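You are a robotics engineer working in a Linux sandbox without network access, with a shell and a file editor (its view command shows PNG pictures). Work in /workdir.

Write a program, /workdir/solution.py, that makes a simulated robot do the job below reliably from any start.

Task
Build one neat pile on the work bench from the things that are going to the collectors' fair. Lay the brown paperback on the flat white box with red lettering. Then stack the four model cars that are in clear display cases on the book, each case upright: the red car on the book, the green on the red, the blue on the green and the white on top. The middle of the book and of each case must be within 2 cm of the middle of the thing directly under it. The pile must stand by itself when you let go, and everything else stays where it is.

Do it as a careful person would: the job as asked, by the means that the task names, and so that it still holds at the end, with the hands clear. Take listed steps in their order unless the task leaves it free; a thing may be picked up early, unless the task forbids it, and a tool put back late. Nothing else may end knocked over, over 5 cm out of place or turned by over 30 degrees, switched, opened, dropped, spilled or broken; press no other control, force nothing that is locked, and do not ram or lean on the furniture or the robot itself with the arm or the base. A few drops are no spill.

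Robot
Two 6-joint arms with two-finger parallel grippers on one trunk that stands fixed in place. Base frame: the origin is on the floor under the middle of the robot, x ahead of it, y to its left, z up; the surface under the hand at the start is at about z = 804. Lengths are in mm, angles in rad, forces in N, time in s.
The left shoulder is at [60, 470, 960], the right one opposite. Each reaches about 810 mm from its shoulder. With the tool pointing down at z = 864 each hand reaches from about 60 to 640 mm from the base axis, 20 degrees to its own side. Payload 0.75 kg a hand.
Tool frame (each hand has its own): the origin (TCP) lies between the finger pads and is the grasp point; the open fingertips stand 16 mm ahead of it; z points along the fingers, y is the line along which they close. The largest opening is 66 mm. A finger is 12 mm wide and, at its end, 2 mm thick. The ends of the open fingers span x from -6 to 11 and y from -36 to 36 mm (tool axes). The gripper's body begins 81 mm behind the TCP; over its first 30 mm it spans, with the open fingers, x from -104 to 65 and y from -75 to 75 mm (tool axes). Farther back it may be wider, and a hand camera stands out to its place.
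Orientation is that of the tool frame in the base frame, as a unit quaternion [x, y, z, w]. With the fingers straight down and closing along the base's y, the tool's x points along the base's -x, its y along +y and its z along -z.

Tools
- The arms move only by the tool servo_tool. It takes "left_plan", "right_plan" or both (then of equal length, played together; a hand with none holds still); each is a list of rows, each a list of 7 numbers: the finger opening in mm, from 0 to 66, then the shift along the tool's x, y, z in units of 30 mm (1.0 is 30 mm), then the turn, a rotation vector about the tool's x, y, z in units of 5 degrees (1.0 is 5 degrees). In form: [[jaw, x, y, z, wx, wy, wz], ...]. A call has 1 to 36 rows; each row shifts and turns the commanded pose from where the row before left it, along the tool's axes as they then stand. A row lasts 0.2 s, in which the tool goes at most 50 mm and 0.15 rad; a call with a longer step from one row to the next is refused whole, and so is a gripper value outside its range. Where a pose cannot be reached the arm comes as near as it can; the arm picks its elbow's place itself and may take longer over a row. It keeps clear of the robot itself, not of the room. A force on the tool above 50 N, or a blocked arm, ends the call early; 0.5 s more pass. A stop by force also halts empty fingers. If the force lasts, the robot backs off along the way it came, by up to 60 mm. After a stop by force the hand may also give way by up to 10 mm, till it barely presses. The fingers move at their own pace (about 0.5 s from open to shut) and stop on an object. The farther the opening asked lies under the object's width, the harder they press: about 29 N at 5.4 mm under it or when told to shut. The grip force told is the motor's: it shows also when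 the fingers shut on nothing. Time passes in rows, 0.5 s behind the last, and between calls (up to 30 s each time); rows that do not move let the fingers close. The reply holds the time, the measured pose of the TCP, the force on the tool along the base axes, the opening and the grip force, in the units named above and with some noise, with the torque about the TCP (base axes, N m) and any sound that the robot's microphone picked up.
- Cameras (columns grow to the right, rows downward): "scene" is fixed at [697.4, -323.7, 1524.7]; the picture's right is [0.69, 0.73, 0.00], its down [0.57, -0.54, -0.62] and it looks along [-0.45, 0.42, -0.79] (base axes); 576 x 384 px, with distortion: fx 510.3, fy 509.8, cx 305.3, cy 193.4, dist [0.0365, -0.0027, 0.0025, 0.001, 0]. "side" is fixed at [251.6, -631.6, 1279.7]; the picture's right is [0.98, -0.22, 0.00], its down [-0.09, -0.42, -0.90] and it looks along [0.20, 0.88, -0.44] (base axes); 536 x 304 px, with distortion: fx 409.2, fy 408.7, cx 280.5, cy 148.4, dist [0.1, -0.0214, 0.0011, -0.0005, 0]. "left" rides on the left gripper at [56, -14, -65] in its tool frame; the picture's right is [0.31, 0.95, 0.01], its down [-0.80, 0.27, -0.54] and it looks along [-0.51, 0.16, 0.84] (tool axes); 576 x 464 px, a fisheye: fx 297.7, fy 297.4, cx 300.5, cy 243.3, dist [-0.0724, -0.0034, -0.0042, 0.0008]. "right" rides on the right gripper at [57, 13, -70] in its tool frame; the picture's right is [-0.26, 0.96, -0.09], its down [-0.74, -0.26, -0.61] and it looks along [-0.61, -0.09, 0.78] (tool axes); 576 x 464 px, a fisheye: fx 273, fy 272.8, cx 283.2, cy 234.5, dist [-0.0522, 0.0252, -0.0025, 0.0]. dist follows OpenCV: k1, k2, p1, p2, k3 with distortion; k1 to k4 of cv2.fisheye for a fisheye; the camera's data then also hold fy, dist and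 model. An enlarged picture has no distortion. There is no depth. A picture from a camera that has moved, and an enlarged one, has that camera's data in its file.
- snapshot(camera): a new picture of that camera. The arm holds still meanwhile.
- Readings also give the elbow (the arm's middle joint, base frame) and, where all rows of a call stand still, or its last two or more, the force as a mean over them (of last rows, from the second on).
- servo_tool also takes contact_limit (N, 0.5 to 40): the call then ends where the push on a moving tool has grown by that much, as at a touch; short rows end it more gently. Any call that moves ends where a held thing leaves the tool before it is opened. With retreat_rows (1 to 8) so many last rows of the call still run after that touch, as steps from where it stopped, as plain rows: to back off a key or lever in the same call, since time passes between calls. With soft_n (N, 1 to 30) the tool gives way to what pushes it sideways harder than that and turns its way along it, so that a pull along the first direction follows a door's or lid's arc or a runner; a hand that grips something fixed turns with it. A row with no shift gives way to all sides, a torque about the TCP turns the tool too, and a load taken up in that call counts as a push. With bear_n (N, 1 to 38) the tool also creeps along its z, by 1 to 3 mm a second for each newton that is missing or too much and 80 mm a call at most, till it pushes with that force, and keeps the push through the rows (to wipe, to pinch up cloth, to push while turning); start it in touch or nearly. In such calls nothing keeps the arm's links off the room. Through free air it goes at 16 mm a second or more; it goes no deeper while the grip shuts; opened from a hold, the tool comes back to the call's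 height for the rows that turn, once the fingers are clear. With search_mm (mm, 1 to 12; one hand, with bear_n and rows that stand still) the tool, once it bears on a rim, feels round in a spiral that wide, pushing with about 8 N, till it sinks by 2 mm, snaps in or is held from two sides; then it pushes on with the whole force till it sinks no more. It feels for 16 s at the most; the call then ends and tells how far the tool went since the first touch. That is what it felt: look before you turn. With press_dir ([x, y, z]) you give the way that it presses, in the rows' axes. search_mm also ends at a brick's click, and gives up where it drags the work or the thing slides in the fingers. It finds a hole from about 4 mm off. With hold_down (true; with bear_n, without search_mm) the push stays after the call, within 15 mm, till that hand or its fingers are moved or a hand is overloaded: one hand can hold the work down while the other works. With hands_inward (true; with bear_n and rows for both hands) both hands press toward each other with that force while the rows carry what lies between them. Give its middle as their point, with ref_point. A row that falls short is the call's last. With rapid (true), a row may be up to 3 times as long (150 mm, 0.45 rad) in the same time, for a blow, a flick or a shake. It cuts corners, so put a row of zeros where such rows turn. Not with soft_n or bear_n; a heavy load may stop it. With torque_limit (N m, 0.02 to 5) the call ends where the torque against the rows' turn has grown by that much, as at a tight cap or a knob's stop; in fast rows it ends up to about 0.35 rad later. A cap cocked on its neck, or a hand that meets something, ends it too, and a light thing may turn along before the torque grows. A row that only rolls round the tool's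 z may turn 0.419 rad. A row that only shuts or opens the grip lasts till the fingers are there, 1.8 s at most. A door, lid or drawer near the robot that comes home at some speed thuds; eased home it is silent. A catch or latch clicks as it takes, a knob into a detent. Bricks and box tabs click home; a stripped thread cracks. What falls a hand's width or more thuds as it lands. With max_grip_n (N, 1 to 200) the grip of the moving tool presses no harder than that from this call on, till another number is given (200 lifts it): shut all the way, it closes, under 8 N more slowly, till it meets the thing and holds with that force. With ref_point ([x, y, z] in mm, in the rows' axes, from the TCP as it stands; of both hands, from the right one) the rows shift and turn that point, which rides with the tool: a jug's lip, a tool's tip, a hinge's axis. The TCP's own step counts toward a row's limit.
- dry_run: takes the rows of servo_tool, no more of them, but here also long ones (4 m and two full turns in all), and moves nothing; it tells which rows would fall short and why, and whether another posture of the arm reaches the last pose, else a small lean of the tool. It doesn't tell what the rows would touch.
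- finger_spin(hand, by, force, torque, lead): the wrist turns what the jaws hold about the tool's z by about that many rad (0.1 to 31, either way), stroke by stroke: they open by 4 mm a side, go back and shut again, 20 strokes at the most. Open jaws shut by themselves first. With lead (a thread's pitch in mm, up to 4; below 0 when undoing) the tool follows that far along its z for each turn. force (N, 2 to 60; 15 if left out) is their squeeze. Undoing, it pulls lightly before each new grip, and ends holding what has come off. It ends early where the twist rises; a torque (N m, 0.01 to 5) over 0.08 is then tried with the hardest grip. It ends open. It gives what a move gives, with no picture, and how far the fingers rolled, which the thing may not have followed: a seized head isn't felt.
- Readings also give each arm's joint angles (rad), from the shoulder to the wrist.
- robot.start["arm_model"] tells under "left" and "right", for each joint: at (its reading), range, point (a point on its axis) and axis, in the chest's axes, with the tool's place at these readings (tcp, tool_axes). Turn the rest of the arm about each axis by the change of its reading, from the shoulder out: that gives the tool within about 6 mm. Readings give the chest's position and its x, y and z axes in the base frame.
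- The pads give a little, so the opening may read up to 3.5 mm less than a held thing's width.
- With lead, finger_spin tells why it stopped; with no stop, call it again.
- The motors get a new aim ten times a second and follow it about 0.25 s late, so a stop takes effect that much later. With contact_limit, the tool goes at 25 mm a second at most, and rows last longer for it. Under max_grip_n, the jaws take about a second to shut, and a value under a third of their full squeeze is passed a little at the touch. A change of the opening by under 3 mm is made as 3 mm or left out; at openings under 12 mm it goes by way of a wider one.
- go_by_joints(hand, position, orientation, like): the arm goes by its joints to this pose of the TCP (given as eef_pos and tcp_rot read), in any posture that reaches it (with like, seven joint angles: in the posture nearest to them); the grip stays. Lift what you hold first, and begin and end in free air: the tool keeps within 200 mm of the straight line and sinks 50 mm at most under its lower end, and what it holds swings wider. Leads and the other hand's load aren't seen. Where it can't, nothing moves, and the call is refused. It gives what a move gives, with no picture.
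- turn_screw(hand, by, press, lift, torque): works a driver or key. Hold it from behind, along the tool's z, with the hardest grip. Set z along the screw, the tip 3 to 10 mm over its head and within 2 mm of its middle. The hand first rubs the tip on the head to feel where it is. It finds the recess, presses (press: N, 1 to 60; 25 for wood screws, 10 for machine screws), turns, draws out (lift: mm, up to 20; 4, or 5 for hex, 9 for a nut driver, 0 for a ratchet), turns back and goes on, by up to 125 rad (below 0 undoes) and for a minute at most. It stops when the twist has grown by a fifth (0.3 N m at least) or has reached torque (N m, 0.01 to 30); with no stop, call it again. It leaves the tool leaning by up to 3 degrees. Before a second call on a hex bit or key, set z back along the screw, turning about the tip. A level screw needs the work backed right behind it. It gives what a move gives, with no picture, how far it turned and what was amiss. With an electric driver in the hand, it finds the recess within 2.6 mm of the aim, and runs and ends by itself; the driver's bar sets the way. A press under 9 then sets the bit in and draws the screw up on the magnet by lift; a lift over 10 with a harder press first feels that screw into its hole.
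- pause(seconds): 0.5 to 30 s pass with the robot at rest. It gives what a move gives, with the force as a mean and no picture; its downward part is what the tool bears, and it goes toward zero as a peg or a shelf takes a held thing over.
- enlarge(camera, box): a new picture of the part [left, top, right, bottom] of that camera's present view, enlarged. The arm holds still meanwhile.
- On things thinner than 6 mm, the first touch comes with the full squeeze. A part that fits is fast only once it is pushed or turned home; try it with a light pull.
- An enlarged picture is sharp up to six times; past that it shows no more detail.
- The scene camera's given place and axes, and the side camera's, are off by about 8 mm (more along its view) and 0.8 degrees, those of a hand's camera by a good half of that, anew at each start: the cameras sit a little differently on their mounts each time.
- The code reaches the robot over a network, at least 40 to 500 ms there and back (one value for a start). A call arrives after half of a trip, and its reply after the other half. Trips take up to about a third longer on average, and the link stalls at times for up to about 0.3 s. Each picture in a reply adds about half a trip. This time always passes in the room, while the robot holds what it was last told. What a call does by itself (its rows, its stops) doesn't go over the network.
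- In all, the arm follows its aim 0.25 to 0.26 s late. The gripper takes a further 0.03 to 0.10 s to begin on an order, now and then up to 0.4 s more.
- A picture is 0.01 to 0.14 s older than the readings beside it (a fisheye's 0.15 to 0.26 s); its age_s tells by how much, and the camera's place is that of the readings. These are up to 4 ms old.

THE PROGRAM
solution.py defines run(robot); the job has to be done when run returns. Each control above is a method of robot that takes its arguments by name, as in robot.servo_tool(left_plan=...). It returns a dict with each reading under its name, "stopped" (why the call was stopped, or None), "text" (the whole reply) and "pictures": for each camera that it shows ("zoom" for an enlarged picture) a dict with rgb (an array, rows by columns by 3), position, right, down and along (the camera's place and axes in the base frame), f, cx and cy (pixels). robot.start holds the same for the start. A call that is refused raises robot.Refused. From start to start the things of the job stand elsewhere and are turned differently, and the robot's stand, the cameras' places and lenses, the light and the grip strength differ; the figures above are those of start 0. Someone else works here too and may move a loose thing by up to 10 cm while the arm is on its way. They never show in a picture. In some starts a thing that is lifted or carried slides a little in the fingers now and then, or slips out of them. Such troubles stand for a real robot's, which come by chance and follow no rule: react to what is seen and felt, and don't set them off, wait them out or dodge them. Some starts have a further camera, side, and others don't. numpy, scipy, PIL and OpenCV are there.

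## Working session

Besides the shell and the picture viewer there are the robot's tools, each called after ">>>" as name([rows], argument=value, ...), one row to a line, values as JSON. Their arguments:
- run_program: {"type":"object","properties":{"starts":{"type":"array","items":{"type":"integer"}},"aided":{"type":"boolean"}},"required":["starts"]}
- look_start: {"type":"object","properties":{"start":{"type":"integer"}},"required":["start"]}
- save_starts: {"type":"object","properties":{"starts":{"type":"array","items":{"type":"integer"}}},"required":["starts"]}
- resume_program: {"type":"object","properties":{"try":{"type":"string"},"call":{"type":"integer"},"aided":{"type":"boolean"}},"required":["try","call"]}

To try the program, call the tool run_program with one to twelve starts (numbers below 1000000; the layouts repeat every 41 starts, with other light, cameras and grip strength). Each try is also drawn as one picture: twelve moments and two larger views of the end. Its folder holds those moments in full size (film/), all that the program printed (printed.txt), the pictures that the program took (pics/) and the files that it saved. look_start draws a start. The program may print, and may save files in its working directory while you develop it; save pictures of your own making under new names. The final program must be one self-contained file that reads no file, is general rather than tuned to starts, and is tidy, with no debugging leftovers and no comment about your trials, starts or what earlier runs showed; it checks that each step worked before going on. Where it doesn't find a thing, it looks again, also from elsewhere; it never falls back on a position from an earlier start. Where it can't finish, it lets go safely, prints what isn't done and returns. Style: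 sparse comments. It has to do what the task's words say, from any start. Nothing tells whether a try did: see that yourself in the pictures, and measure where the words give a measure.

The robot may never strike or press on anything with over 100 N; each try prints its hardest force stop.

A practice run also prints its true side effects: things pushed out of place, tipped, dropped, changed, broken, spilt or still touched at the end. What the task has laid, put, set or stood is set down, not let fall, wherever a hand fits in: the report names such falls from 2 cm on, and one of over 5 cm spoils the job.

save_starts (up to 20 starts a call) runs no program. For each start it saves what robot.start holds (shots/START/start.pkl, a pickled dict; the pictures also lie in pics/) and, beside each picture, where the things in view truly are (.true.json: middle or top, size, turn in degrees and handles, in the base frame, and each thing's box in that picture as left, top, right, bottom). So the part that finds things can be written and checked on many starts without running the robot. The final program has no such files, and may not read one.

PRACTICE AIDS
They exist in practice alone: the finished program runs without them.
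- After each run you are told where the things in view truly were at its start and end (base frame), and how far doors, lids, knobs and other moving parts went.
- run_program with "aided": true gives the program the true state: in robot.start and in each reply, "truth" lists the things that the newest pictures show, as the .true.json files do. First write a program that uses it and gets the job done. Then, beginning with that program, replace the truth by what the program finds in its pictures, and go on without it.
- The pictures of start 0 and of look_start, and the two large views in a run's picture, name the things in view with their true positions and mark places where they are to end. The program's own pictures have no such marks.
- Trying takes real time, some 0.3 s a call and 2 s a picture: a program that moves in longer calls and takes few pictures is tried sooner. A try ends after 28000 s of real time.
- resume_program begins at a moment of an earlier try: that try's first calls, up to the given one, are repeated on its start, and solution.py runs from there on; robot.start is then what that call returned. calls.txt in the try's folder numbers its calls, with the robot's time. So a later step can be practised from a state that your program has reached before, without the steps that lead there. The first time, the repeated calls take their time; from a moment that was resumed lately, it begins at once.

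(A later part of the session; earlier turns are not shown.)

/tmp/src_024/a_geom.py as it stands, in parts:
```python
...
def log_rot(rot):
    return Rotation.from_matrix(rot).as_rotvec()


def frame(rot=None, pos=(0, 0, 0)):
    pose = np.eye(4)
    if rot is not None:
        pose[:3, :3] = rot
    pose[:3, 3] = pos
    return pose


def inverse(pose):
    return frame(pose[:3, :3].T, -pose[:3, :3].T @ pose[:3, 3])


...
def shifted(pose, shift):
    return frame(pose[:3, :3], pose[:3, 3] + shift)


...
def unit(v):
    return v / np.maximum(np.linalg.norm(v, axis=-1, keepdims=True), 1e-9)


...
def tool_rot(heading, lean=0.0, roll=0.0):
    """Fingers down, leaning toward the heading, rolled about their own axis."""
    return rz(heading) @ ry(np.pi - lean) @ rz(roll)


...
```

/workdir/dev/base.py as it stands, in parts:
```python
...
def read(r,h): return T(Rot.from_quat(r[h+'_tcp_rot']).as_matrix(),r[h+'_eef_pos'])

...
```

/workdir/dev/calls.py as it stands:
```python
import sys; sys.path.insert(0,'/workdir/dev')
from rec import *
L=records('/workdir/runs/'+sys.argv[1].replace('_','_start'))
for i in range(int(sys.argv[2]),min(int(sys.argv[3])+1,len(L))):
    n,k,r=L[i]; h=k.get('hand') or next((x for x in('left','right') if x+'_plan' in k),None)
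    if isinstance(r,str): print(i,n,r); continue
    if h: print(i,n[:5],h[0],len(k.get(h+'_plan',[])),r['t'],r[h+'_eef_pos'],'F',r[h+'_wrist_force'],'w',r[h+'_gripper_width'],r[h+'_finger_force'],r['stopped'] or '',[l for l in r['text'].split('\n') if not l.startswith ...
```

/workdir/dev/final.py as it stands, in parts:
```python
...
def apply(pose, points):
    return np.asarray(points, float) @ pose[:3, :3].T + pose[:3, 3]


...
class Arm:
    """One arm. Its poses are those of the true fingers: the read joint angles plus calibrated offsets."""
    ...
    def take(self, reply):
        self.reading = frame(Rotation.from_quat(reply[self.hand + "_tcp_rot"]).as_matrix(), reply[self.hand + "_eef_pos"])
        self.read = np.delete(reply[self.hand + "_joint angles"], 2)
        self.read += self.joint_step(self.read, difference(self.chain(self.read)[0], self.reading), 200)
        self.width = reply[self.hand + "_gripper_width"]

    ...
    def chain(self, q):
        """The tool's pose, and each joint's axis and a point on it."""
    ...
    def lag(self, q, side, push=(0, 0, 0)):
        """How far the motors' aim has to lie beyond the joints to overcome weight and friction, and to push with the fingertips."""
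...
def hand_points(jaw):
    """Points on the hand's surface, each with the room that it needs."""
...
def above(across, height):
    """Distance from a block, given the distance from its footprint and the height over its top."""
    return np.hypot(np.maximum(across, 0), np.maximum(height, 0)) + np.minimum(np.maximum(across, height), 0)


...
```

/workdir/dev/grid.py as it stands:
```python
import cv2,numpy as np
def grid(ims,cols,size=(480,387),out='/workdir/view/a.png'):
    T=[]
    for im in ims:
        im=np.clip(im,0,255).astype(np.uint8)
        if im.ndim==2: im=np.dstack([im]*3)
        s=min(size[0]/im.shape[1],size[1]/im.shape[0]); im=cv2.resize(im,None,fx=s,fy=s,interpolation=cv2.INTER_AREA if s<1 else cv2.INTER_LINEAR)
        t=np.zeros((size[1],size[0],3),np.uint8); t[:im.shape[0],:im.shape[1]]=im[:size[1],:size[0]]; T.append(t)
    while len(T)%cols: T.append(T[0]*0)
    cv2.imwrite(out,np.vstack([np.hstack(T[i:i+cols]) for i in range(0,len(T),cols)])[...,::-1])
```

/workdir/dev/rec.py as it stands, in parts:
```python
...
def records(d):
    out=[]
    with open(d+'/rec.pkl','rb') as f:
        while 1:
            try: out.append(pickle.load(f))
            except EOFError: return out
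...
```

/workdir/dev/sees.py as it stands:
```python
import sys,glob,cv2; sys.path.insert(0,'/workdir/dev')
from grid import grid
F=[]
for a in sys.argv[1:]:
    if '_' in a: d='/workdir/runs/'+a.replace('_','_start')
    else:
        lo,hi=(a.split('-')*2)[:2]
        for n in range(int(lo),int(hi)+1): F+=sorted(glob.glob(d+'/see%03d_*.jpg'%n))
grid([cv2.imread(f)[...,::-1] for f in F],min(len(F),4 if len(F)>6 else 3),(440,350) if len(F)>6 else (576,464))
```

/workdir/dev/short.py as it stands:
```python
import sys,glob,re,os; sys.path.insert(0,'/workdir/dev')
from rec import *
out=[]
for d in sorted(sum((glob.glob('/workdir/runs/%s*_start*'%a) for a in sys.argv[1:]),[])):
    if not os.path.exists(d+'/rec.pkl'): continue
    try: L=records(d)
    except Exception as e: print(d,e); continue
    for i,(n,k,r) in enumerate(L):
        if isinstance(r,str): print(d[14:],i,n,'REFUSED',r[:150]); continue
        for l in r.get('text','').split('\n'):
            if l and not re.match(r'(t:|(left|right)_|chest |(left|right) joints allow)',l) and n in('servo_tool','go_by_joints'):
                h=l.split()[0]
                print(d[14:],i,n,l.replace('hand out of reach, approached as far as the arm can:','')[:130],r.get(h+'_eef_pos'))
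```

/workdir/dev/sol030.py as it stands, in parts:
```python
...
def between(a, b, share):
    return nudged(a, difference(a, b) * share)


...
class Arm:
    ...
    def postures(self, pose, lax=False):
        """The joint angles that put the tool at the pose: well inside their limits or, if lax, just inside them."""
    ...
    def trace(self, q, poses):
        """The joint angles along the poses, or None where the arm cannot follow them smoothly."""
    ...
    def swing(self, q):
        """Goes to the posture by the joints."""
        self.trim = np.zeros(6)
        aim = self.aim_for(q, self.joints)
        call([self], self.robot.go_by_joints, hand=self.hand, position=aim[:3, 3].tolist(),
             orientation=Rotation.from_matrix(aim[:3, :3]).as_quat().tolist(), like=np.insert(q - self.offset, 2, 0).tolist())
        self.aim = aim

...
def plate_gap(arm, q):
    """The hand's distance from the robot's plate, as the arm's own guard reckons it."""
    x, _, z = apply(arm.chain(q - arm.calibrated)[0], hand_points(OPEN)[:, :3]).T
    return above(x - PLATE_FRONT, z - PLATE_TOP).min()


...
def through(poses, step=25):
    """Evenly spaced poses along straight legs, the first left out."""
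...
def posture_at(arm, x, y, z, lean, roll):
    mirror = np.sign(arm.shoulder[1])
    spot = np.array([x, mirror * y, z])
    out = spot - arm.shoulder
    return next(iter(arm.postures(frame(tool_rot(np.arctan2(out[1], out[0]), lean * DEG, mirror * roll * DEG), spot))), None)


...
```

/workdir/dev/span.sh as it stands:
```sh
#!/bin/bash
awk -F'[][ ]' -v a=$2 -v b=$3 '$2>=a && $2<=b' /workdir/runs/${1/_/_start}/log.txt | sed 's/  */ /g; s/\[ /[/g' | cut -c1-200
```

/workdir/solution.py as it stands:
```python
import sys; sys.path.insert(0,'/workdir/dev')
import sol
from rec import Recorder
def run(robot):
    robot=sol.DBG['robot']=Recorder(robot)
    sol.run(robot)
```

```bash
cd /workdir && sed -i 's/(t:|/(t:|stops so far|/' dev/short.py && python dev/short.py 01 02 03 2>&1 | sed 's/servo_tool//; s/ and 0.0 rad//' | cut -c1-170 | awk '{k=$1; c[k]++; if(c[k]<=3) print}' | tail -60
```

```text
011_start33 139  left  row 1 (row 1: the arm can't take that pose from this posture; short by 0.0 mm and 0.07 rad) [344.7, 44.1, 933.9]
013_start11 243  stopped in row 11 (right hand): the held thing left the tool; the commanded pose is now the measured one None
013_start40 66  stopped in row 11 (left hand): the held thing left the tool; the commanded pose is now the measured one None
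016_start16 222  stopped in row 1 (left hand): the force on the tool passed its limit at 56 N (the readings are from after the stop); the commanded None
017_start16 334  stopped in row 6 (right hand): the force on the tool passed its limit at 50 N (the readings are from after the stop); the commande None
018_start1 106  stopped in row 7 (right hand): the force on the tool passed its limit at 50 N (the readings are from after the stop); the commande None
018_start1 200  stopped in row 6 (right hand): the force on the tool passed its limit at 50 N (the readings are from after the stop); the commande None
018_start1 294  stopped in row 8 (right hand): the force on the tool passed its limit at 50 N (the readings are from after the stop); the commande None
018_start11 67  stopped in row 8 (left hand): the held thing left the tool; the commanded pose is now the measured one None
018_start16 86  stopped in row 1 (left hand): the force on the tool passed its limit at 58 N (the readings are from after the stop); the commanded None
019_start16 86  stopped in row 1 (left hand): the force on the tool passed its limit at 58 N (the readings are from after the stop); the commanded None
019_start16 335  stopped in row 4 (right hand): the force on the tool passed its limit at 50 N (the readings are from after the stop); the commande None
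020_start16 86  stopped in row 1 (left hand): the force on the tool passed its limit at 58 N (the readings are from after the stop); the commanded None
021_start10 80  left  row 9 (row 9: the arm would meet the robot's body; short by 4.0 mm) [287.7, 62.4, 845.7]
022_start24 207  stopped in row 6 (right hand): the held thing left the tool; the commanded pose is now the measured one None
022_start28 129  stopped in row 10 (right hand): the held thing left the tool; the commanded pose is now the measured one None
023_start6 208  stopped in row 11 (left hand): the held thing left the tool; the commanded pose is now the measured one None
024_start1 157  right  row 4 (row 4: the arm would meet the robot's body; short by 10.0 mm) [238.5, 32.0, 875.2]
024_start1 227  right  row 4 (row 4: the arm would meet the robot's body; short by 12.0 mm and 0.017 rad) [229.7, 37.7, 878.6]
026_start57 265  stopped in row 5 (right hand): the force on the tool passed its limit at 50 N (the readings are from after the stop); the commande None
026_start57 362  stopped in row 5 (right hand): the force on the tool passed its limit at 50 N (the readings are from after the stop); the commande None
027_start29 83  heard: thud None
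027_start57 225  stopped in row 16 (left hand): the force on the tool passed its limit at 53 N (the readings are from after the stop); the commande None
027_start57 322  stopped in row 13 (right hand): the arm was blocked (hand on something outside); the commanded pose is now the measured one None
027_start57 323  stopped in row 8 (left hand): the force on the tool passed its limit at 50 N (the readings are from after the stop); the commanded None
028_start38 68  stopped in row 11 (right hand): the force on the tool passed its limit at 50 N (the readings are from after the stop); the command None
028_start39 267  stopped in row 11 (right hand): the held thing left the tool; the commanded pose is now the measured one None
028_start75 262  stopped in row 13 (right hand): the held thing left the tool; the commanded pose is now the measured one None
028_start75 401  stopped in row 11 (right hand): the held thing left the tool; the commanded pose is now the measured one None
029_start45 69  stopped in row 13 (right hand): the arm was blocked; the commanded pose is now the measured one None
029_start48 115  left  row 7 (row 7: the arm would meet the robot's body; short by 3.0 mm) [276.4, 93.9, 854.7]
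030_start42 184  right  row 3 (row 3: the arm would meet the robot's body; short by 6.0 mm) [262.4, 58.4, 845.6]
030_start42 259  heard: thud None
030_start48 122  left  row 8 (row 8: the arm would meet the robot's body; short by 4.0 mm) [274.9, 91.2, 855.9]
```

```bash
cd /workdir && dev/span.sh 030_42 95 280 | cut -c1-170 | grep -vE "feel|raised" ; python dev/calls.py 030_42 250 262 | cut -c1-120
```

```text
[150 199s] survey blue [388.7 -302.2 810.5] red [501.2 0.9 810. ] white [432.6 -160.2 810.2] green [570. -65.4 810.2] book [336.2 126.3 827.4] box [339.6 112.6 801. ]
[150 199s] PLAN book right c8.7(2.1 6.4) tip[-69. -40. 0.] head 52>52 pitch 25>25 jaw66 [336.2 126.3 827.4] > [339.6 112.6 827. ] 22
[156 210s] see#11 book share 0.75 [223, 179] moved [0.6 0.3 1.2] [-0.2 0. 0.1] at [336.9 126.6 828.7]
[159 213s] see#12 book share 0.97 [223] moved [0.9 2.6 -2.3] [0.3 -0.3 -0.3] at [337.8 129.2 826.4]
[162 217s] see#13 book share 0.78 [161] moved [0.1 -1.2 0.5] [-0.2 -0.1 -0.1] at [337.9 128.1 826.9]
[168 224s] see#14 book share 0.84 [159] moved [4.6 1.7 0.2] [-0.1 0.1 3.4] at [342.5 129.8 827.2]
[170 228s] grip 21.8
[171 229s] lifted 21.8
[174 230s] see#15 book share 0.82 [40, 205] moved [2.4 3. 0.9] [2.6 0.3 5.9] at [351.7 130.4 852.1]
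[174 230s] see#16 book share 0.83 [40, 205] moved [0.1 0. 0.1] [-0. -0.1 0. ] at [351.7 130.4 852.1]
[180 239s] down [0.8 3.1 3.4]
[181 242s] sunk 6.53
[181 242s] sunk 6.53
[190 253s] see#17 book share 0.54 [173, 167, 223] moved [9.1 7.9 -2.7] [-0.8 -1.3 0.9] at [348.7 120.6 824.3]
[190 253s] PLAN book right c11.7(4.7 6.0) tip[-74. -43. 0.] head 53>54 pitch 18>19 jaw66 [348.7 120.6 824.3] > [339.6 112.6 827. ] 24
[197 267s] see#18 book share 0.58 [223, 179] moved [1.1 1.1 3.3] [0.6 1.2 -0.3] at [349.7 121.7 827.7]
[200 271s] see#19 book share 0.82 [223] moved [2.3 3.7 -1.2] [0.1 0.2 -0.4] at [352. 125.4 826.4]
[203 275s] see#20 book share 0.78 [213] moved [0.9 -1.2 -0.4] [-0.1 -0.3 0. ] at [352.9 124.2 826.1]
[212 284s] see#21 book share 0.77 [158] moved [1.1 -0. 0.4] [-0.2 -0.1 0.7] at [354. 124.2 826.4]
[214 287s] grip 21.8
[215 288s] lifted 21.8
[218 290s] see#22 book share 0.94 [43, 202] moved [0.4 -0.1 1.4] [0.7 -0.3 1.1] at [357.5 124.5 849.2]
[221 295s] down [-1.5 1. 2.9]
[222 297s] sunk 4.83
[222 297s] sunk 4.83
[231 309s] see#23 book share 0.60 [172, 223, 179] moved [0.3 2.7 -0. ] [0.1 0.2 0.4] at [339.9 115.4 827. ]
[231 309s] PLAN red right c0.7(0.0 0.0) tip[2. 0. -11.] head 10>23 pitch 62>62 jaw66 [501.2 0.9 810. ] > [339.9 115.4 861.5] 23
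[240 322s] see#24 red share 0.87 [74, 68] moved [-0.2 0.1 0.1] [0. 0. 0.] at [501. 1. 810.1]
[243 326s] see#25 red share 0.81 [74] moved [0.1 -0.2 0. ] [0. -0. -0.1] at [501.1 0.8 810.1]
[249 333s] see#26 red share 0.94 [54] moved [0.4 0.2 0.2] [0. 0. -0.2] at [501.5 1.1 810.3]
[254 339s] grip 49.4
[255 342s] lifted 49.4
[258 343s] see#27 red share 0.41 [55, 38] moved [-8.1 -3.2 -11.6] [-1.3 1.9 -0.4] at [493.7 -10.8 851. ]
[262 350s] see#28 red share 0.83 [74, 65] moved [11.9 6.1 -24.5] [1.7 -1.7 -1.3] at [354.8 115.5 863.3]
[262 350s] see#29 red share 0.81 [74, 65] moved [-0.1 0. 0.1] [-0.1 0.3 -0.1] at [354.7 115.5 863.4]
[262 350s] see#30 book share 0.17 [94, 150] moved [-0.4 0.3 0. ] [0. 0. -1.3] at [339.4 115.6 827. ]
[262 350s] RETRY the book is not where it should be
[271 359s] survey blue [388.8 -302.1 810.6] red [354.7 115.5 863.4] white [432.7 -160. 810.2] green [570. -65.1 810.3] book [329. -7.1 852. ] box [349.8 126.2 801.7]
[274 368s] RETRY there is no place for the red
250 servo r 2 334.9 [494.7, 5.8, 819.3] F [-11.8, -15.6, 6.7] w 65.0 0.0  
251 servo r 1 335.7 [495.8, 8.4, 819.1] F [-20.0, -25.1, 10.6] w 64.6 0.0  
252 servo r 1 336.5 [495.8, 8.8, 819.0] F [3.8, 11.0, 16.2] w 64.5 0.1  
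253 servo r 1 337.4 [495.8, 8.2, 819.2] F [6.6, 9.1, 15.7] w 65.4 0.0  
254 servo r 2 338.6 [494.5, 9.4, 819.1] F [11.1, 18.1, 13.4] w 49.4 21.0  
255 servo r 12 342.1 [496.2, -0.5, 871.7] F [9.0, 16.7, -5.4] w 49.4 20.4  
259 servo r 17 348.2 [334.7, 116.1, 897.4] F [-9.1, -31.9, -3.8] w 49.4 20.9  ['heard: thud']
```

```bash
cd /workdir && python dev/sees.py 030_42 23 24 27;  python dev/calls.py 030_42 219 242 | cut -c1-120
```

```text
219 servo r 2 291.2 [292.1, 58.0, 884.9] F [0.9, 1.0, -12.5] w 21.8 21.2  
220 servo r 4 292.6 [273.1, 50.8, 881.7] F [2.5, 3.9, 3.8] w 21.8 21.0  
221 servo r 7 294.6 [271.1, 51.4, 875.1] F [-3.2, -11.3, 8.0] w 21.8 20.4  
222 servo r 10 297.3 [277.9, 56.0, 863.9] F [-1.5, -3.3, -8.4] w 65.6 0.1  
223 servo r 2 298.3 [277.8, 56.7, 861.0] F [-4.6, -11.6, 4.9] w 65.6 0.1  
224 servo r 1 299.1 [277.1, 56.9, 858.6] F [-0.1, -4.2, 3.3] w 65.6 0.1  
225 servo r 8 301.4 [255.9, 32.6, 865.6] F [3.4, 13.1, -9.4] w 65.6 0.1  
228 servo r 20 307.6 [245.2, 9.7, 958.5] F [4.0, 12.0, -7.8] w 65.6 0.0  
232 go_by r 0 312.2 [272.8, 11.2, 905.2] F [-4.4, -12.6, 2.5] w 65.6 0.1  
233 go_by r 0 314.1 [261.2, 79.6, 930.8] F [-2.2, -13.8, 6.0] w 65.6 0.1  
234 go_by r 0 315.9 [325.1, 131.1, 1033.0] F [-7.3, -14.9, 1.4] w 65.6 0.1  
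235 go_by r 0 317.7 [445.9, 82.4, 1088.8] F [-9.1, -18.1, 0.3] w 65.6 0.1  
236 go_by r 0 319.6 [500.1, 0.3, 1030.0] F [-11.3, -19.5, -2.2] w 65.6 0.1  
237 go_by r 0 321.2 [475.2, -2.2, 912.4] F [-15.6, -21.2, -1.6] w 65.6 0.0  
241 servo r 6 324.9 [493.1, 4.1, 864.7] F [-15.6, -20.3, 1.5] w 65.6 0.1  
```

View /workdir/view/a.png

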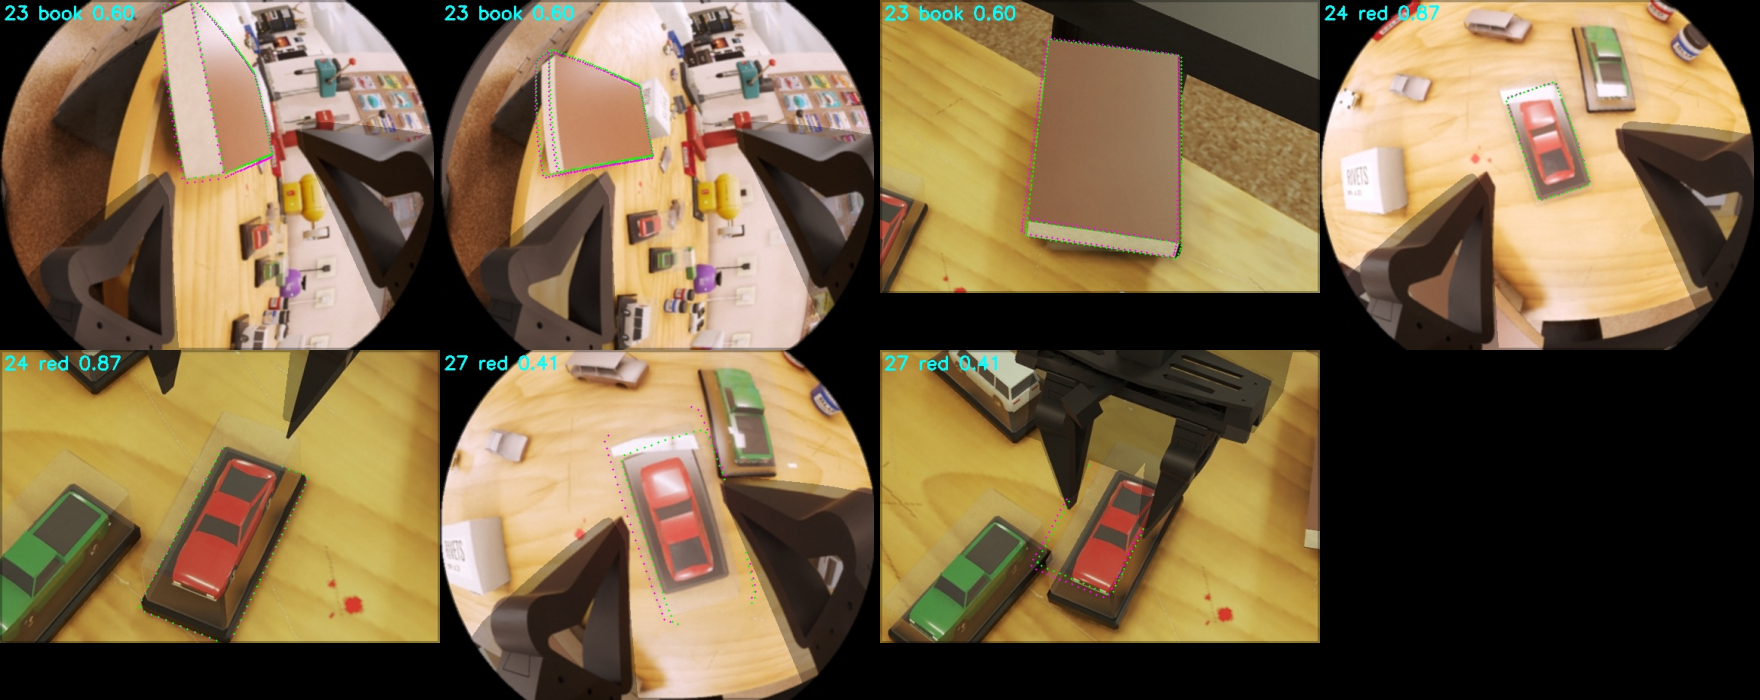

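```bash
cd /workdir && python dev/sees.py 030_42 25 26 28;  python dev/calls.py 030_42 243 255 | cut -c1-120; dev/span.sh 030_42 243 256; cat src/h_eyes.py
```

```text
244 servo r 1 327.4 [495.8, 5.1, 864.8] F [-16.5, -23.6, 0.3] w 65.6 0.1  
245 servo r 3 328.7 [496.8, 4.6, 853.0] F [4.1, 5.8, 5.6] w 65.6 0.0  
246 servo r 5 330.3 [495.3, 4.4, 833.7] F [4.1, 5.2, 5.3] w 65.6 0.0  
247 servo r 6 332.1 [494.6, 5.6, 819.4] F [2.1, 3.6, 9.9] w 65.0 0.0  
250 servo r 2 334.9 [494.7, 5.8, 819.3] F [-11.8, -15.6, 6.7] w 65.0 0.0  
251 servo r 1 335.7 [495.8, 8.4, 819.1] F [-20.0, -25.1, 10.6] w 64.6 0.0  
252 servo r 1 336.5 [495.8, 8.8, 819.0] F [3.8, 11.0, 16.2] w 64.5 0.1  
253 servo r 1 337.4 [495.8, 8.2, 819.2] F [6.6, 9.1, 15.7] w 65.4 0.0  
254 servo r 2 338.6 [494.5, 9.4, 819.1] F [11.1, 18.1, 13.4] w 49.4 21.0  
255 servo r 12 342.1 [496.2, -0.5, 871.7] F [9.0, 16.7, -5.4] w 49.4 20.4  
[243 326s] see#25 red share 0.81 [74] moved [0.1 -0.2 0. ] [0. -0. -0.1] at [501.1 0.8 810.1]
[246 330s] feel [-0.3 1.2 -0.2]
[247 332s] feel [-0.1 0.1 -6.1]
[249 333s] see#26 red share 0.94 [54] moved [0.4 0.2 0.2] [0. 0. -0.2] at [501.5 1.1 810.3]
[254 339s] grip 49.4
[255 342s] raised 13.92
[255 342s] lifted 49.4
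# ---------------------------------------------------------------- looking

# Left hand's places for a survey (x, y, z, lean, roll); the right hand's are their mirror images.
PARK = (250, 470, 1100, 0, 0)
SURVEY = ((370, 370, 1040, -10, 0), (490, 390, 1010, 15, 70), (590, 240, 1000, 30, 140), (440, 50, 1000, 35, -130),
          (340, 90, 1030, 10, -50), (300, 240, 1010, 0, -30))


def posture_at(arm, x, y, z, lean, roll):
    mirror = np.sign(arm.shoulder[1])
    spot = np.array([x, mirror * y, z])
    out = spot - arm.shoulder
    return next(iter(arm.postures(frame(tool_rot(np.arctan2(out[1], out[0]), lean * DEG, mirror * roll * DEG), spot))), None)


class Eyes:
    """Takes pictures and keeps the cameras, the arms and the bench's grain in one frame."""

    def __init__(self, robot, arms):
        self.robot, self.arms = robot, arms
        self.scene = View(robot.start["pictures"]["scene"], "scene")
        self.level, self.map = 802.0, None
        self.mount_covs = []
        for arm in arms:
            view = View(robot.start["pictures"][arm.hand], arm.hand)
            view.given = view.pose = inverse(arm.reading) @ view.given
            arm.mount, cov = fit_mount(view, arm.width)
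            self.mount_covs.append(cov)

    def zoom(self, box):
        view = View(self.robot.enlarge(camera="scene", box=[int(round(v)) for v in box])["pictures"]["zoom"], "scene")
        view.pose = self.scene.pose
        for arm in self.arms:
            points = arm.chain(arm.joints)[2]
            for a, b in ((points[0], points[2]), (points[2], points[3])):
                view.blank(np.r_[a + 45 * BALL, b + 45 * BALL], 2)
            for low, high in HAND_BLOCKS:
                view.blank(apply(arm.pose, np.where(CORNERS > 0, high, low) + 6 * CORNERS), 2)
            for s in (1, -1):
                view.blank(apply(arm.pose, finger_sections(arm.width, s).reshape(-1, 3)), 5)
        view.learn_wood(self.level)
        return view

    def scene_tiles(self):
        """Enlarged pictures that together cover the part of the bench within reach."""
        pixels = self.scene.project(bench_grid(self.level, 20)[2:-2, 3:-3].reshape(-1, 3))
        pixels = pixels[self.scene.sees(pixels)]
        size = np.array(self.scene.clear.shape[::-1])
        low, high = np.maximum(pixels.min(0) - 12, 0), np.minimum(pixels.max(0) + 12, size)
        counts = np.ceil((high - low) / size * 2.3).astype(int)
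        tile = (high - low) / counts
        boxes = [np.r_[np.maximum(low + tile * ij - 6, 0), np.minimum(low + tile * np.add(ij, 1) + 6, size)]
                 for ij in np.ndindex(*counts)]
        return [self.zoom(box) for box in boxes if np.all((pixels > box[:2]) & (pixels < box[2:]), 1).sum() > 12]

    def close_up(self, *things):
        """The scene camera's enlarged picture of the things as a list, empty if they are out of its view."""
        pixels = self.scene.project(np.concatenate([thing.corners for thing in things]))
        size = np.array(self.scene.clear.shape[::-1])
        middle, half = (pixels.max(0) + pixels.min(0)) / 2, np.maximum(np.ptp(pixels, axis=0) / 2 + 18, size / 8)
        low, high = np.maximum(middle - half, 0), np.minimum(middle + half, size)
        return [self.zoom(np.r_[low, high])] if np.all(high - low > 45) else []

    def hand_view(self, arm):
        arm.take(self.robot.pause(seconds=0.5))
        view = View(self.robot.snapshot(camera=arm.hand)["pictures"][arm.hand], arm.hand)
        view.pose = arm.pose @ arm.mount
        for s in (1, -1):
            sections = finger_sections(arm.width, s, 5.3)
            view.blank(apply(arm.pose, np.linspace(sections[:2], sections[1:3], 8).reshape(-1, 3)), 4)
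        view.learn_wood(self.level)
        return view

    def look(self, arm, landmark=None, others=()):
        """A picture from the hand. The arm's pose is corrected by the grain in it or, short of that, by the landmark."""
        view = self.hand_view(arm)
        ties = self.map.locate(view, (2.5, 0.6 * DEG))
        if landmark and (ties is None or len(ties[0]) < 30):
            seen, share = track(landmark, [view], spread_of(6, 4, 0.5, 0.7), others)
            dbg("landmark", share, difference(seen.pose, landmark.pose)[:3])  # dbg
            if share > 0.6:
                view.pose = landmark.pose @ inverse(seen.pose) @ view.pose
        for _ in range(2):
            arm.offset += arm.joint_step(arm.joints, difference(arm.pose, view.pose @ inverse(arm.mount)), 15)
        return view

    def first_survey(self):
        """Goes round the survey's places, calibrates everything and maps the grain."""
        for arm in self.arms:
            arm.swing(posture_at(arm, *PARK))
        tiles = self.scene_tiles()
        self.draw_map(tiles)
        views, sights = [], []
        for arm in self.arms:
            for place in SURVEY:
                arm.swing(posture_at(arm, *place))
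                view = self.hand_view(arm)
                views.append((arm, arm.read, view))
                ties = self.map.locate(view, (12, 3 * DEG))
                if ties is not None:
                    sights.append((arm, arm.read, ties, unit((ties[1] - self.scene.eye) @ self.scene.pose[:3, :3])))
            arm.swing(posture_at(arm, *PARK))
        self.scene.pose, self.level = calibrate(self.scene.pose, self.level, self.arms, self.mount_covs, sights)
        for view in tiles:
            view.pose = self.scene.pose
        self.draw_map(tiles)
        for arm, read, view in views:
            view.pose = arm.chain(read + arm.calibrated)[0] @ arm.mount
        for view in [view for _, _, view in views if self.map.locate(view, (1.5, 0.3 * DEG)) is not None]:
            self.map.add(view)
        return tiles + [view for _, _, view in views]

    def draw_map(self, views):
        self.map = GrainMap(self.level)
        for view in views:
            self.map.add(view)
```

View /workdir/view/a.png

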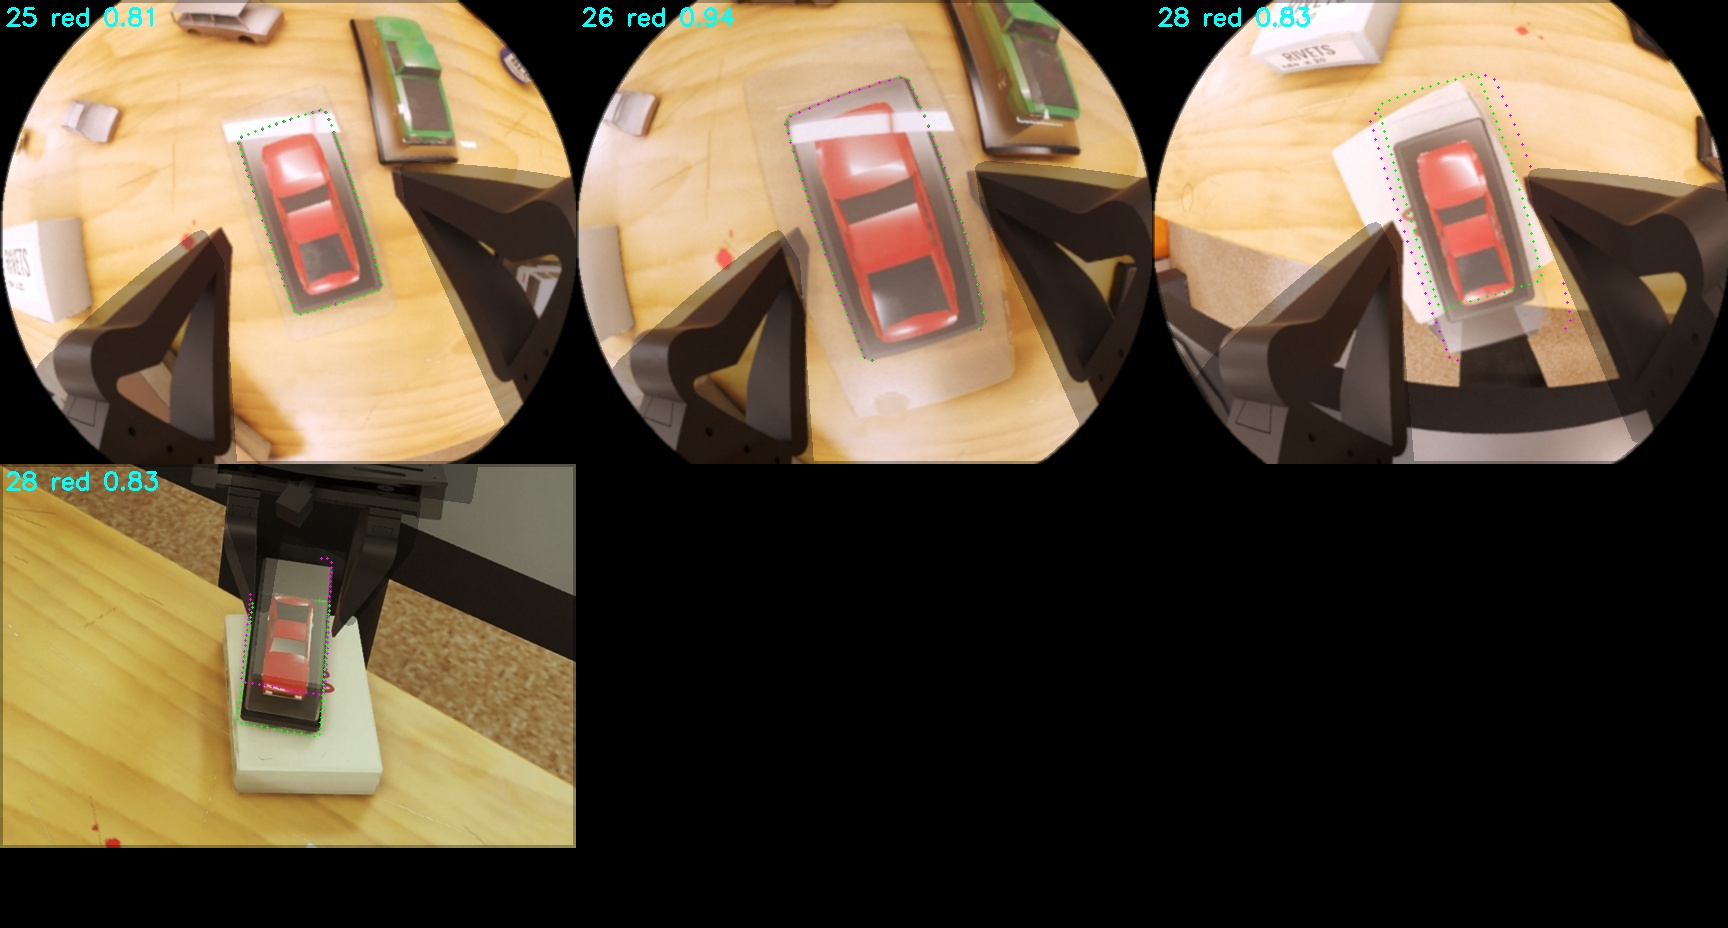

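```bash
cd /workdir && cat > dev/t_guard.py <<'P'
import sys; sys.path.insert(0,'/workdir/dev')
from rec import *
import final as S, numpy as np
np.set_printoptions(precision=1,suppress=True)
for run,i,h in (('021_10',80,'left'),('024_1',157,'right'),('024_1',227,'right'),('029_48',115,'left'),('030_42',184,'right'),('030_48',122,'left')):
    L=records('/workdir/runs/'+run.replace('_','_start'))
    class R: start=L[0][2]
    a=S.Arm(R,h); a.take(L[i-1][2]); q0=a.read.copy(); a.take(L[i][2])
    for q in (a.read, a.read+a.lag(a.read,np.sign(a.read-q0))):
        pose,_,pts=a.chain(q); P=S.hand_points(66.)[:,:3]; W=S.apply(pose,P)
        g=S.above(W[:,0]-S.PLATE_FRONT,W[:,2]-S.PLATE_TOP); k=g.argmin()
        print(run,'plate',round(g[k],1),P[k],W[k],'wrist',pts[3],'post',np.hypot(*W[:,:2].T).min().round(1))
P
python dev/t_guard.py; ls dev | tr '\n' ' '; sed -n 1,175p src/e_things.py
```

```text
021_10 plate 20.3 [ -23.   75. -108.] [170.3   2.3 825.3] wrist [144.5 -46.  932.8] post 102.1
021_10 plate 19.5 [ -23.   75. -108.] [169.5  -0.6 830.7] wrist [143.4 -48.  938.6] post 102.2
__pycache__ base.py cache.py calls.py dbg.py ed.py end.py final.py grid.py lg.sh mkviews.py ortho.py plot.py rec.py reg0.pkl reg23.pkl reg33.pkl replay.py sees.py sheet.py short.py sol.py sol018.py sol023.py sol024.py sol025.py sol027.py sol028.py sol029.py sol030.py span.sh stub.py stub_book.py t_all.py t_brief.py t_cases.py t_clasp.py t_clasp2.py t_clasp3.py t_clutter.py t_col.py t_comp.py t_dbg.py t_dbg2.py t_dbg3.py t_det.py t_finger.py t_free.py t_gather.py t_guard.py t_j.py t_looks.py t_map.py t_maps.py t_model.py t_obj.py t_plan.py t_plan2.py t_poses.py t_reg.py t_sag.py t_sag2.py t_sag3.py t_stiff.py t_views.py t_wood.py truth.py # ----------------------------------------------------------------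 things

class Thing:
    """A cuboid of the job: x is its length and z its top's normal. The edges that show best are those of its slab."""

    def __init__(self, name, pose):
        self.name, self.pose, self.cased = name, pose, name in CARS
        size, slab, rise = {"box": ((120, 90, 30), (120, 90, 26), 0), "book": ((178, 112, 22), (178, 110.5, 21), 0)}.get(
            name, ((102, 50, 47), (101.3, 49.5, 5.5), -19.3))
        self.half, self.slab, self.rise = np.array(size) / 2, np.array(slab) / 2, rise

    def at(self, pose):
        other = copy.copy(self)
        other.pose = pose
        return other

    @property
    def centre(self):
        return self.pose[:3, 3]

    @property
    def top(self):
        return self.centre[2] + np.abs(self.pose[2, :3]) @ self.half

    @property
    def bottom(self):
        return 2 * self.centre[2] - self.top

    @property
    def level(self):
        return self.pose[2, 2] > np.cos(4 * DEG)

    @property
    def corners(self):
        return apply(self.pose, CORNERS * self.half)

    @property
    def surface(self):
        return apply(self.pose, skin(self.half, 10))

    def distance(self, points):
        """Signed distance of the points from the thing."""
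        out = np.abs((points - self.centre) @ self.pose[:3, :3]) - self.half
        return np.linalg.norm(np.maximum(out, 0), axis=-1) + np.minimum(out.max(-1), 0)

    def hides(self, eye, points):
        a, b = ((p - self.centre) @ self.pose[:3, :3] for p in (eye, points))
        ends = (np.array([-self.half, self.half])[:, None] - a) / np.where(np.abs(b - a) < 1e-6, 1e-6, b - a)
        return np.maximum(ends.min(0).max(1), 0) < np.minimum(ends.max(0).min(1), 0.99)

    def solids(self):
        """The parts that cannot be seen through: the slab and the car on it."""
        slab, car = self.at(self.pose @ frame(pos=self.rise * UP)), self.at(self.pose @ frame(pos=-4 * UP))
        slab.half, car.half = self.slab + 0.5, np.array([38, 15, 12])
        return [slab, car] if self.cased else [slab]

    def outline(self, view, others=(), spacing=4):
        """The slab's edges that the view can show."""
        middle = self.rise * UP
        eye, edges = apply(inverse(self.pose), view.eye) - middle, []
        for a in range(3):
            b, c = (a + 1) % 3, (a + 2) % 3
            for s, t in itertools.product((-1, 1), repeat=2):
                facing = int(s * eye[b] > self.slab[b]) + int(t * eye[c] > self.slab[c])
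                if facing == 1 or (facing == 2 and a != 2 and not self.cased):
                    spot, along = np.zeros(3), np.eye(3)[a] * self.slab[a]
                    spot[b], spot[c] = s * self.slab[b], t * self.slab[c]
                    edges.append((middle + spot - along, middle + spot + along, -spot))
        outline = Outline(edges, spacing, 2.5)
        points = apply(self.pose, outline.points)
        shown = view.sees(view.project(points))
        for solid in self.solids()[1:] + [s for other in others if other.name != self.name for s in other.solids()]:
            shown &= ~solid.hides(view.eye, points)
        return outline.keep(shown)


def sharpness(view, point):
    """Pixels to a millimetre at the point."""
    return view.focal[0] / np.linalg.norm(view.eye - point)


def spread_of(shift, rise, tilt, turn):
    return np.diag([shift, shift, rise, tilt * DEG, tilt * DEG, turn * DEG])


def fit_edges(thing, views, spread, others=(), reaches=(6, 4, 2.5, 1.5), resize=0.0):
    """Draws the thing onto the edges in the views, within the spread (columns: ways it may move).
    Returns the fitted thing and the share of its outline that then lies on an edge."""
    views = [v for v in views if sharpness(v, thing.centre) > 0.55]
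    count = spread.shape[1]
    x, fitted, share = np.zeros(count + 2), thing, 0.0
    for reach in reaches:
        found = []
        for view in views:
            outline = fitted.outline(view, others)
            if len(outline.points) > 8:
                pixels, normals = outline.in_picture(view, fitted.pose)
                scale = sharpness(view, fitted.centre)
                offsets, weights = nearest_edges(view, pixels, normals, int(np.clip(reach * scale, 2, 24)), thing.cased)
                found.append((view, outline.points / np.r_[1 + resize * x[count:], 1], pixels + normals * offsets[:, None],
                              normals / max(1, scale * 0.7), weights))
        if sum((weights > 0).sum() for *_, weights in found) < 15:
            return thing, 0.0

        def misses(x):
            pose, size = nudged(thing.pose, spread @ x[:count]), np.r_[1 + resize * x[count:], 1]
            return np.concatenate([np.sum((view.project(apply(pose, points * size)) - pixels) * normals, 1)
                                   for view, points, pixels, normals, _ in found])

        weights = np.concatenate([weights for *_, weights in found])
        x, _ = least_squares(lambda x: (misses(x) * weights * 6 / (1.5 + reach), 2 * x), x, np.ones(len(x)), 4)
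        fitted, size = thing.at(nudged(thing.pose, spread @ x[:count])), np.r_[1 + resize * x[count:], 1]
        fitted.half, fitted.slab = thing.half * size, thing.slab * size
        share = np.mean((np.abs(misses(x)) < 1.2) & (weights > 0))
    return fitted, share


def evolve(merit, count, rng, rounds=14, size=1500):
    """Looks for the best of merit(x) with x about normally distributed."""
    tries = rng.normal(size=(3 * size, count))
    for width in np.geomspace(0.3, 0.01, rounds):
        best = tries[np.argsort(-merit(tries))[:size // 15]]
        mixed = best[rng.integers(len(best), size=(3, size))]
        tries = np.r_[best, mixed[0] + 0.7 * (mixed[1] - mixed[2]) * rng.random((size, 1))
                      + width * rng.normal(size=(size, count)) * rng.random((size, 1))]
    return best[0]


def all_nudged(pose, deltas):
    poses = np.tile(pose, (len(deltas), 1, 1))
    poses[:, :3, :3] = Rotation.from_rotvec(deltas[:, 3:]).as_matrix() @ pose[:3, :3]
    poses[:, :3, 3] += deltas[:, :3]
    return poses


def track(thing, views, spread, others=()):
    """Like fit_edges, for a thing that may lie well away from where it is thought to be."""
    outlines = [(view, thing.outline(view, others, 6)) for view in views]
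    outlines = [(view, outline) for view, outline in outlines if len(outline.points) > 5]
    count = sum(len(outline.points) for _, outline in outlines)
    near = fit_edges(thing, views, spread, others, (4, 2.5, 1.5))
    if not count or near[1] > 0.75:
        return near

    def merit(tries):
        poses = np.r_[[thing.pose], all_nudged(thing.pose, tries @ spread.T)]
        edges = sum(edge_merit(view, outline, poses, thing.cased, np.clip(sharpness(view, thing.centre), 1.2, 3.0))
                    for view, outline in outlines)
        return edges[1:] / count - 0.004 * (tries ** 2).sum(1)

    found = thing.at(nudged(thing.pose, spread @ evolve(merit, spread.shape[1], np.random.default_rng(0), 9, 500)))
    far = fit_edges(found, views, spread, others, (3, 2, 1.5))
    return far if far[1] > near[1] + 0.1 else near


# ---------------------------------------------------------------- finding things in many views

def colours(view):
    return view.tint * [1, 2, 2]


def blackness(view):
    return ramp(-view.tint[..., 0], 0.4, 1.0)


def whiteness(view):
    return ramp(-view.tint[..., 2] / view.tone[2], 0.25, 0.7) * ramp(view.tint[..., 0], -0.14, 0.06)


def redness(view):
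    return ramp(view.tint[..., 1], 0.12, 0.35) * ramp(-view.tint[..., 2] / view.tone[2], 0.1, 0.5)


def brownness(view):
    light, red, yellow = view.tint.transpose(2, 0, 1)Traceback (most recent call last):
  File "/workdir/dev/t_guard.py", line 8, in <module>
    a=S.Arm(R,h); a.take(L[i-1][2]); q0=a.read.copy(); a.take(L[i][2])
                  ~~~~~~^^^^^^^^^^^
  File "/workdir/dev/final.py", line 501, in take
    self.reading = frame(Rotation.from_quat(reply[self.hand + "_tcp_rot"]).as_matrix(), reply[self.hand + "_eef_pos"])
                                            ~~~~~^^^^^^^^^^^^^^^^^^^^^^^^
KeyError: 'right_tcp_rot'
```

```bash
cd /workdir && sed -i "s/a.take(L\[i-1\]\[2\])/a.take([l[2] for l in L[:i] if h+'_tcp_rot' in l[2]][-1])/" dev/t_guard.py && python dev/t_guard.py; grep -rl dry_run --include=*.py . | head; grep -rl "dry_run" runs/*/calls.txt | head
```

```text
021_10 plate 20.3 [ -23.   75. -108.] [170.3   2.3 825.3] wrist [144.5 -46.  932.8] post 102.1
021_10 plate 19.5 [ -23.   75. -108.] [169.5  -0.6 830.7] wrist [143.4 -48.  938.6] post 102.2
024_1 plate 7.7 [  21.  -75. -108.] [157.6 -66.8 837. ] wrist [ 136.  -127.4  938.7] post 125.5
024_1 plate 11.2 [  21.  -75. -108.] [160.1 -62.8 840.9] wrist [ 137.5 -125.4  941.1] post 126.8
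024_1 plate 5.5 [-23.   75.  -94.5] [155.  -51.  838.1] wrist [ 128.8 -120.9  946.1] post 70.2
024_1 plate 8.3 [-23.   75.  -94.5] [155.3 -46.3 842.4] wrist [ 128.3 -118.5  948.7] post 68.9
029_48 plate 19.1 [  21.  -75. -108.] [169.1  22.2 821.8] wrist [141.  -35.9 923.3] post 97.7
029_48 plate 18.3 [  21.  -75. -108.] [168.3  19.4 826.7] wrist [139.9 -38.  928.6] post 97.8
030_42 plate 12.1 [ 66.  -26.  -80.7] [158.2  32.7 844.9] wrist [144.  -88.7 910.2] post 134.7
030_42 plate 19.4 [  21.  -75. -108.] [169.4 -22.6 828.6] wrist [143.2 -87.3 926.6] post 134.0
030_48 plate 18.9 [  21.  -75. -108.] [168.9  17.7 822.7] wrist [141.9 -41.5 923.9] post 101.4
030_48 plate 18.1 [  21.  -75. -108.] [168.1  14.9 827.7] wrist [140.8 -43.5 929.3] post 101.6
./runs/004_start0/solution.py
runs/004_start0/calls.txt
```

```bash
cd /workdir && cat src/a_geom.py | sed -n 1,131p | grep -A6 -E "^def (tool_rot|frame|nudged|difference|shifted|skin|lattice)" | head -70; cat > dev/probe.py <<'P'
import sys,pickle,re; sys.path.insert(0,'/workdir/dev')
import numpy as np, final as S
def run(robot):
    rng=np.random.default_rng(0); out=[]
    arms=[S.Arm(robot,h) for h in S.HANDS]
    for a in arms: a.swing(S.posture_at(a,*S.PARK))
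    for a in arms:
        m=np.sign(a.shoulder[1])
        for roll in (1,-1):
            home=S.frame(S.tool_rot(0,60*S.DEG,roll*np.pi/2),(400,m*100,950))
            a.swing(a.postures(home)[0]); n=0
            while n<160:
                rot=S.tool_rot(rng.uniform(-110,110)*S.DEG,rng.uniform(48,88)*S.DEG,roll*np.pi/2+rng.normal()*0.03)
                end=S.frame(rot,(rng.uniform(200,300),rng.uniform(-220,220),rng.uniform(825,900)))
                d=S.unit(np.array([1,rng.normal()*.3,rng.uniform(0,1.2)]))
                poses=[S.shifted(end,d*s) for s in np.arange(29,-1,-1)*3.]
                path=a.trace(a.joints,S.through([a.aim,poses[0]])+poses)
                if path is None: continue
                g=[S.plate_gap(a,q) for q in path]
                if min(g[:-29])<32 or g[-1]>0: continue
                last=a.aim; rows=[]
                for p in [S.between(a.aim,poses[0],t) for t in np.linspace(0,1,7)[1:-1]]+poses:
                    st=S.inverse(last)@p; last=p
                    rows.append([66.,*(st[:3,3]/30),*(S.log_rot(st[:3,:3])/(5*S.DEG))])
                r=robot.dry_run(**{a.hand+'_plan':np.array(rows).tolist()})
                if n<2: print(r)
                out.append((a.hand,poses,path[-30:],r['text'])); n+=1
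        a.swing(S.posture_at(a,*S.PARK))
    pickle.dump(out,open('probe.pkl','wb'))
P
cp dev/probe.py solution.py
```

```text
def frame(rot=None, pos=(0, 0, 0)):
    pose = np.eye(4)
    if rot is not None:
        pose[:3, :3] = rot
    pose[:3, 3] = pos
    return pose

--
def shifted(pose, shift):
    return frame(pose[:3, :3], pose[:3, 3] + shift)


def nudged(pose, delta):
    """Shifts by delta[:3] and turns about its own origin by delta[3:6], both in outer axes."""
    return frame(exp_rot(delta[3:6]) @ pose[:3, :3], pose[:3, 3] + delta[:3])


def difference(a, b):
    return np.r_[b[:3, 3] - a[:3, 3], log_rot(b[:3, :3] @ a[:3, :3].T)]


def turned_about(pose, point, turn):
    rot = exp_rot(turn)
    return frame(rot @ pose[:3, :3], point + rot @ (pose[:3, 3] - point))
--
def lattice(half, step):
    return np.stack(np.meshgrid(*(np.linspace(-h, h, int(np.ceil(2 * h / step)) + 1) for h in half)), -1).reshape(-1, 3)


def skin(half, step):
    points = lattice(half, step)
    return points[np.any(np.abs(points) > np.array(half) - 0.1, 1)]


def yaw_of(pose):
    return np.arctan2(pose[1, 0], pose[0, 0])
--
def tool_rot(heading, lean=0.0, roll=0.0):
    """Fingers down, leaning toward the heading, rolled about their own axis."""
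    return rz(heading) @ ry(np.pi - lean) @ rz(roll)


def least_squares(residuals, x, scale, rounds=6):
    """Gauss-Newton; residuals(x) gives (rows weighted robustly, plain rows). Returns x and its covariance."""
```

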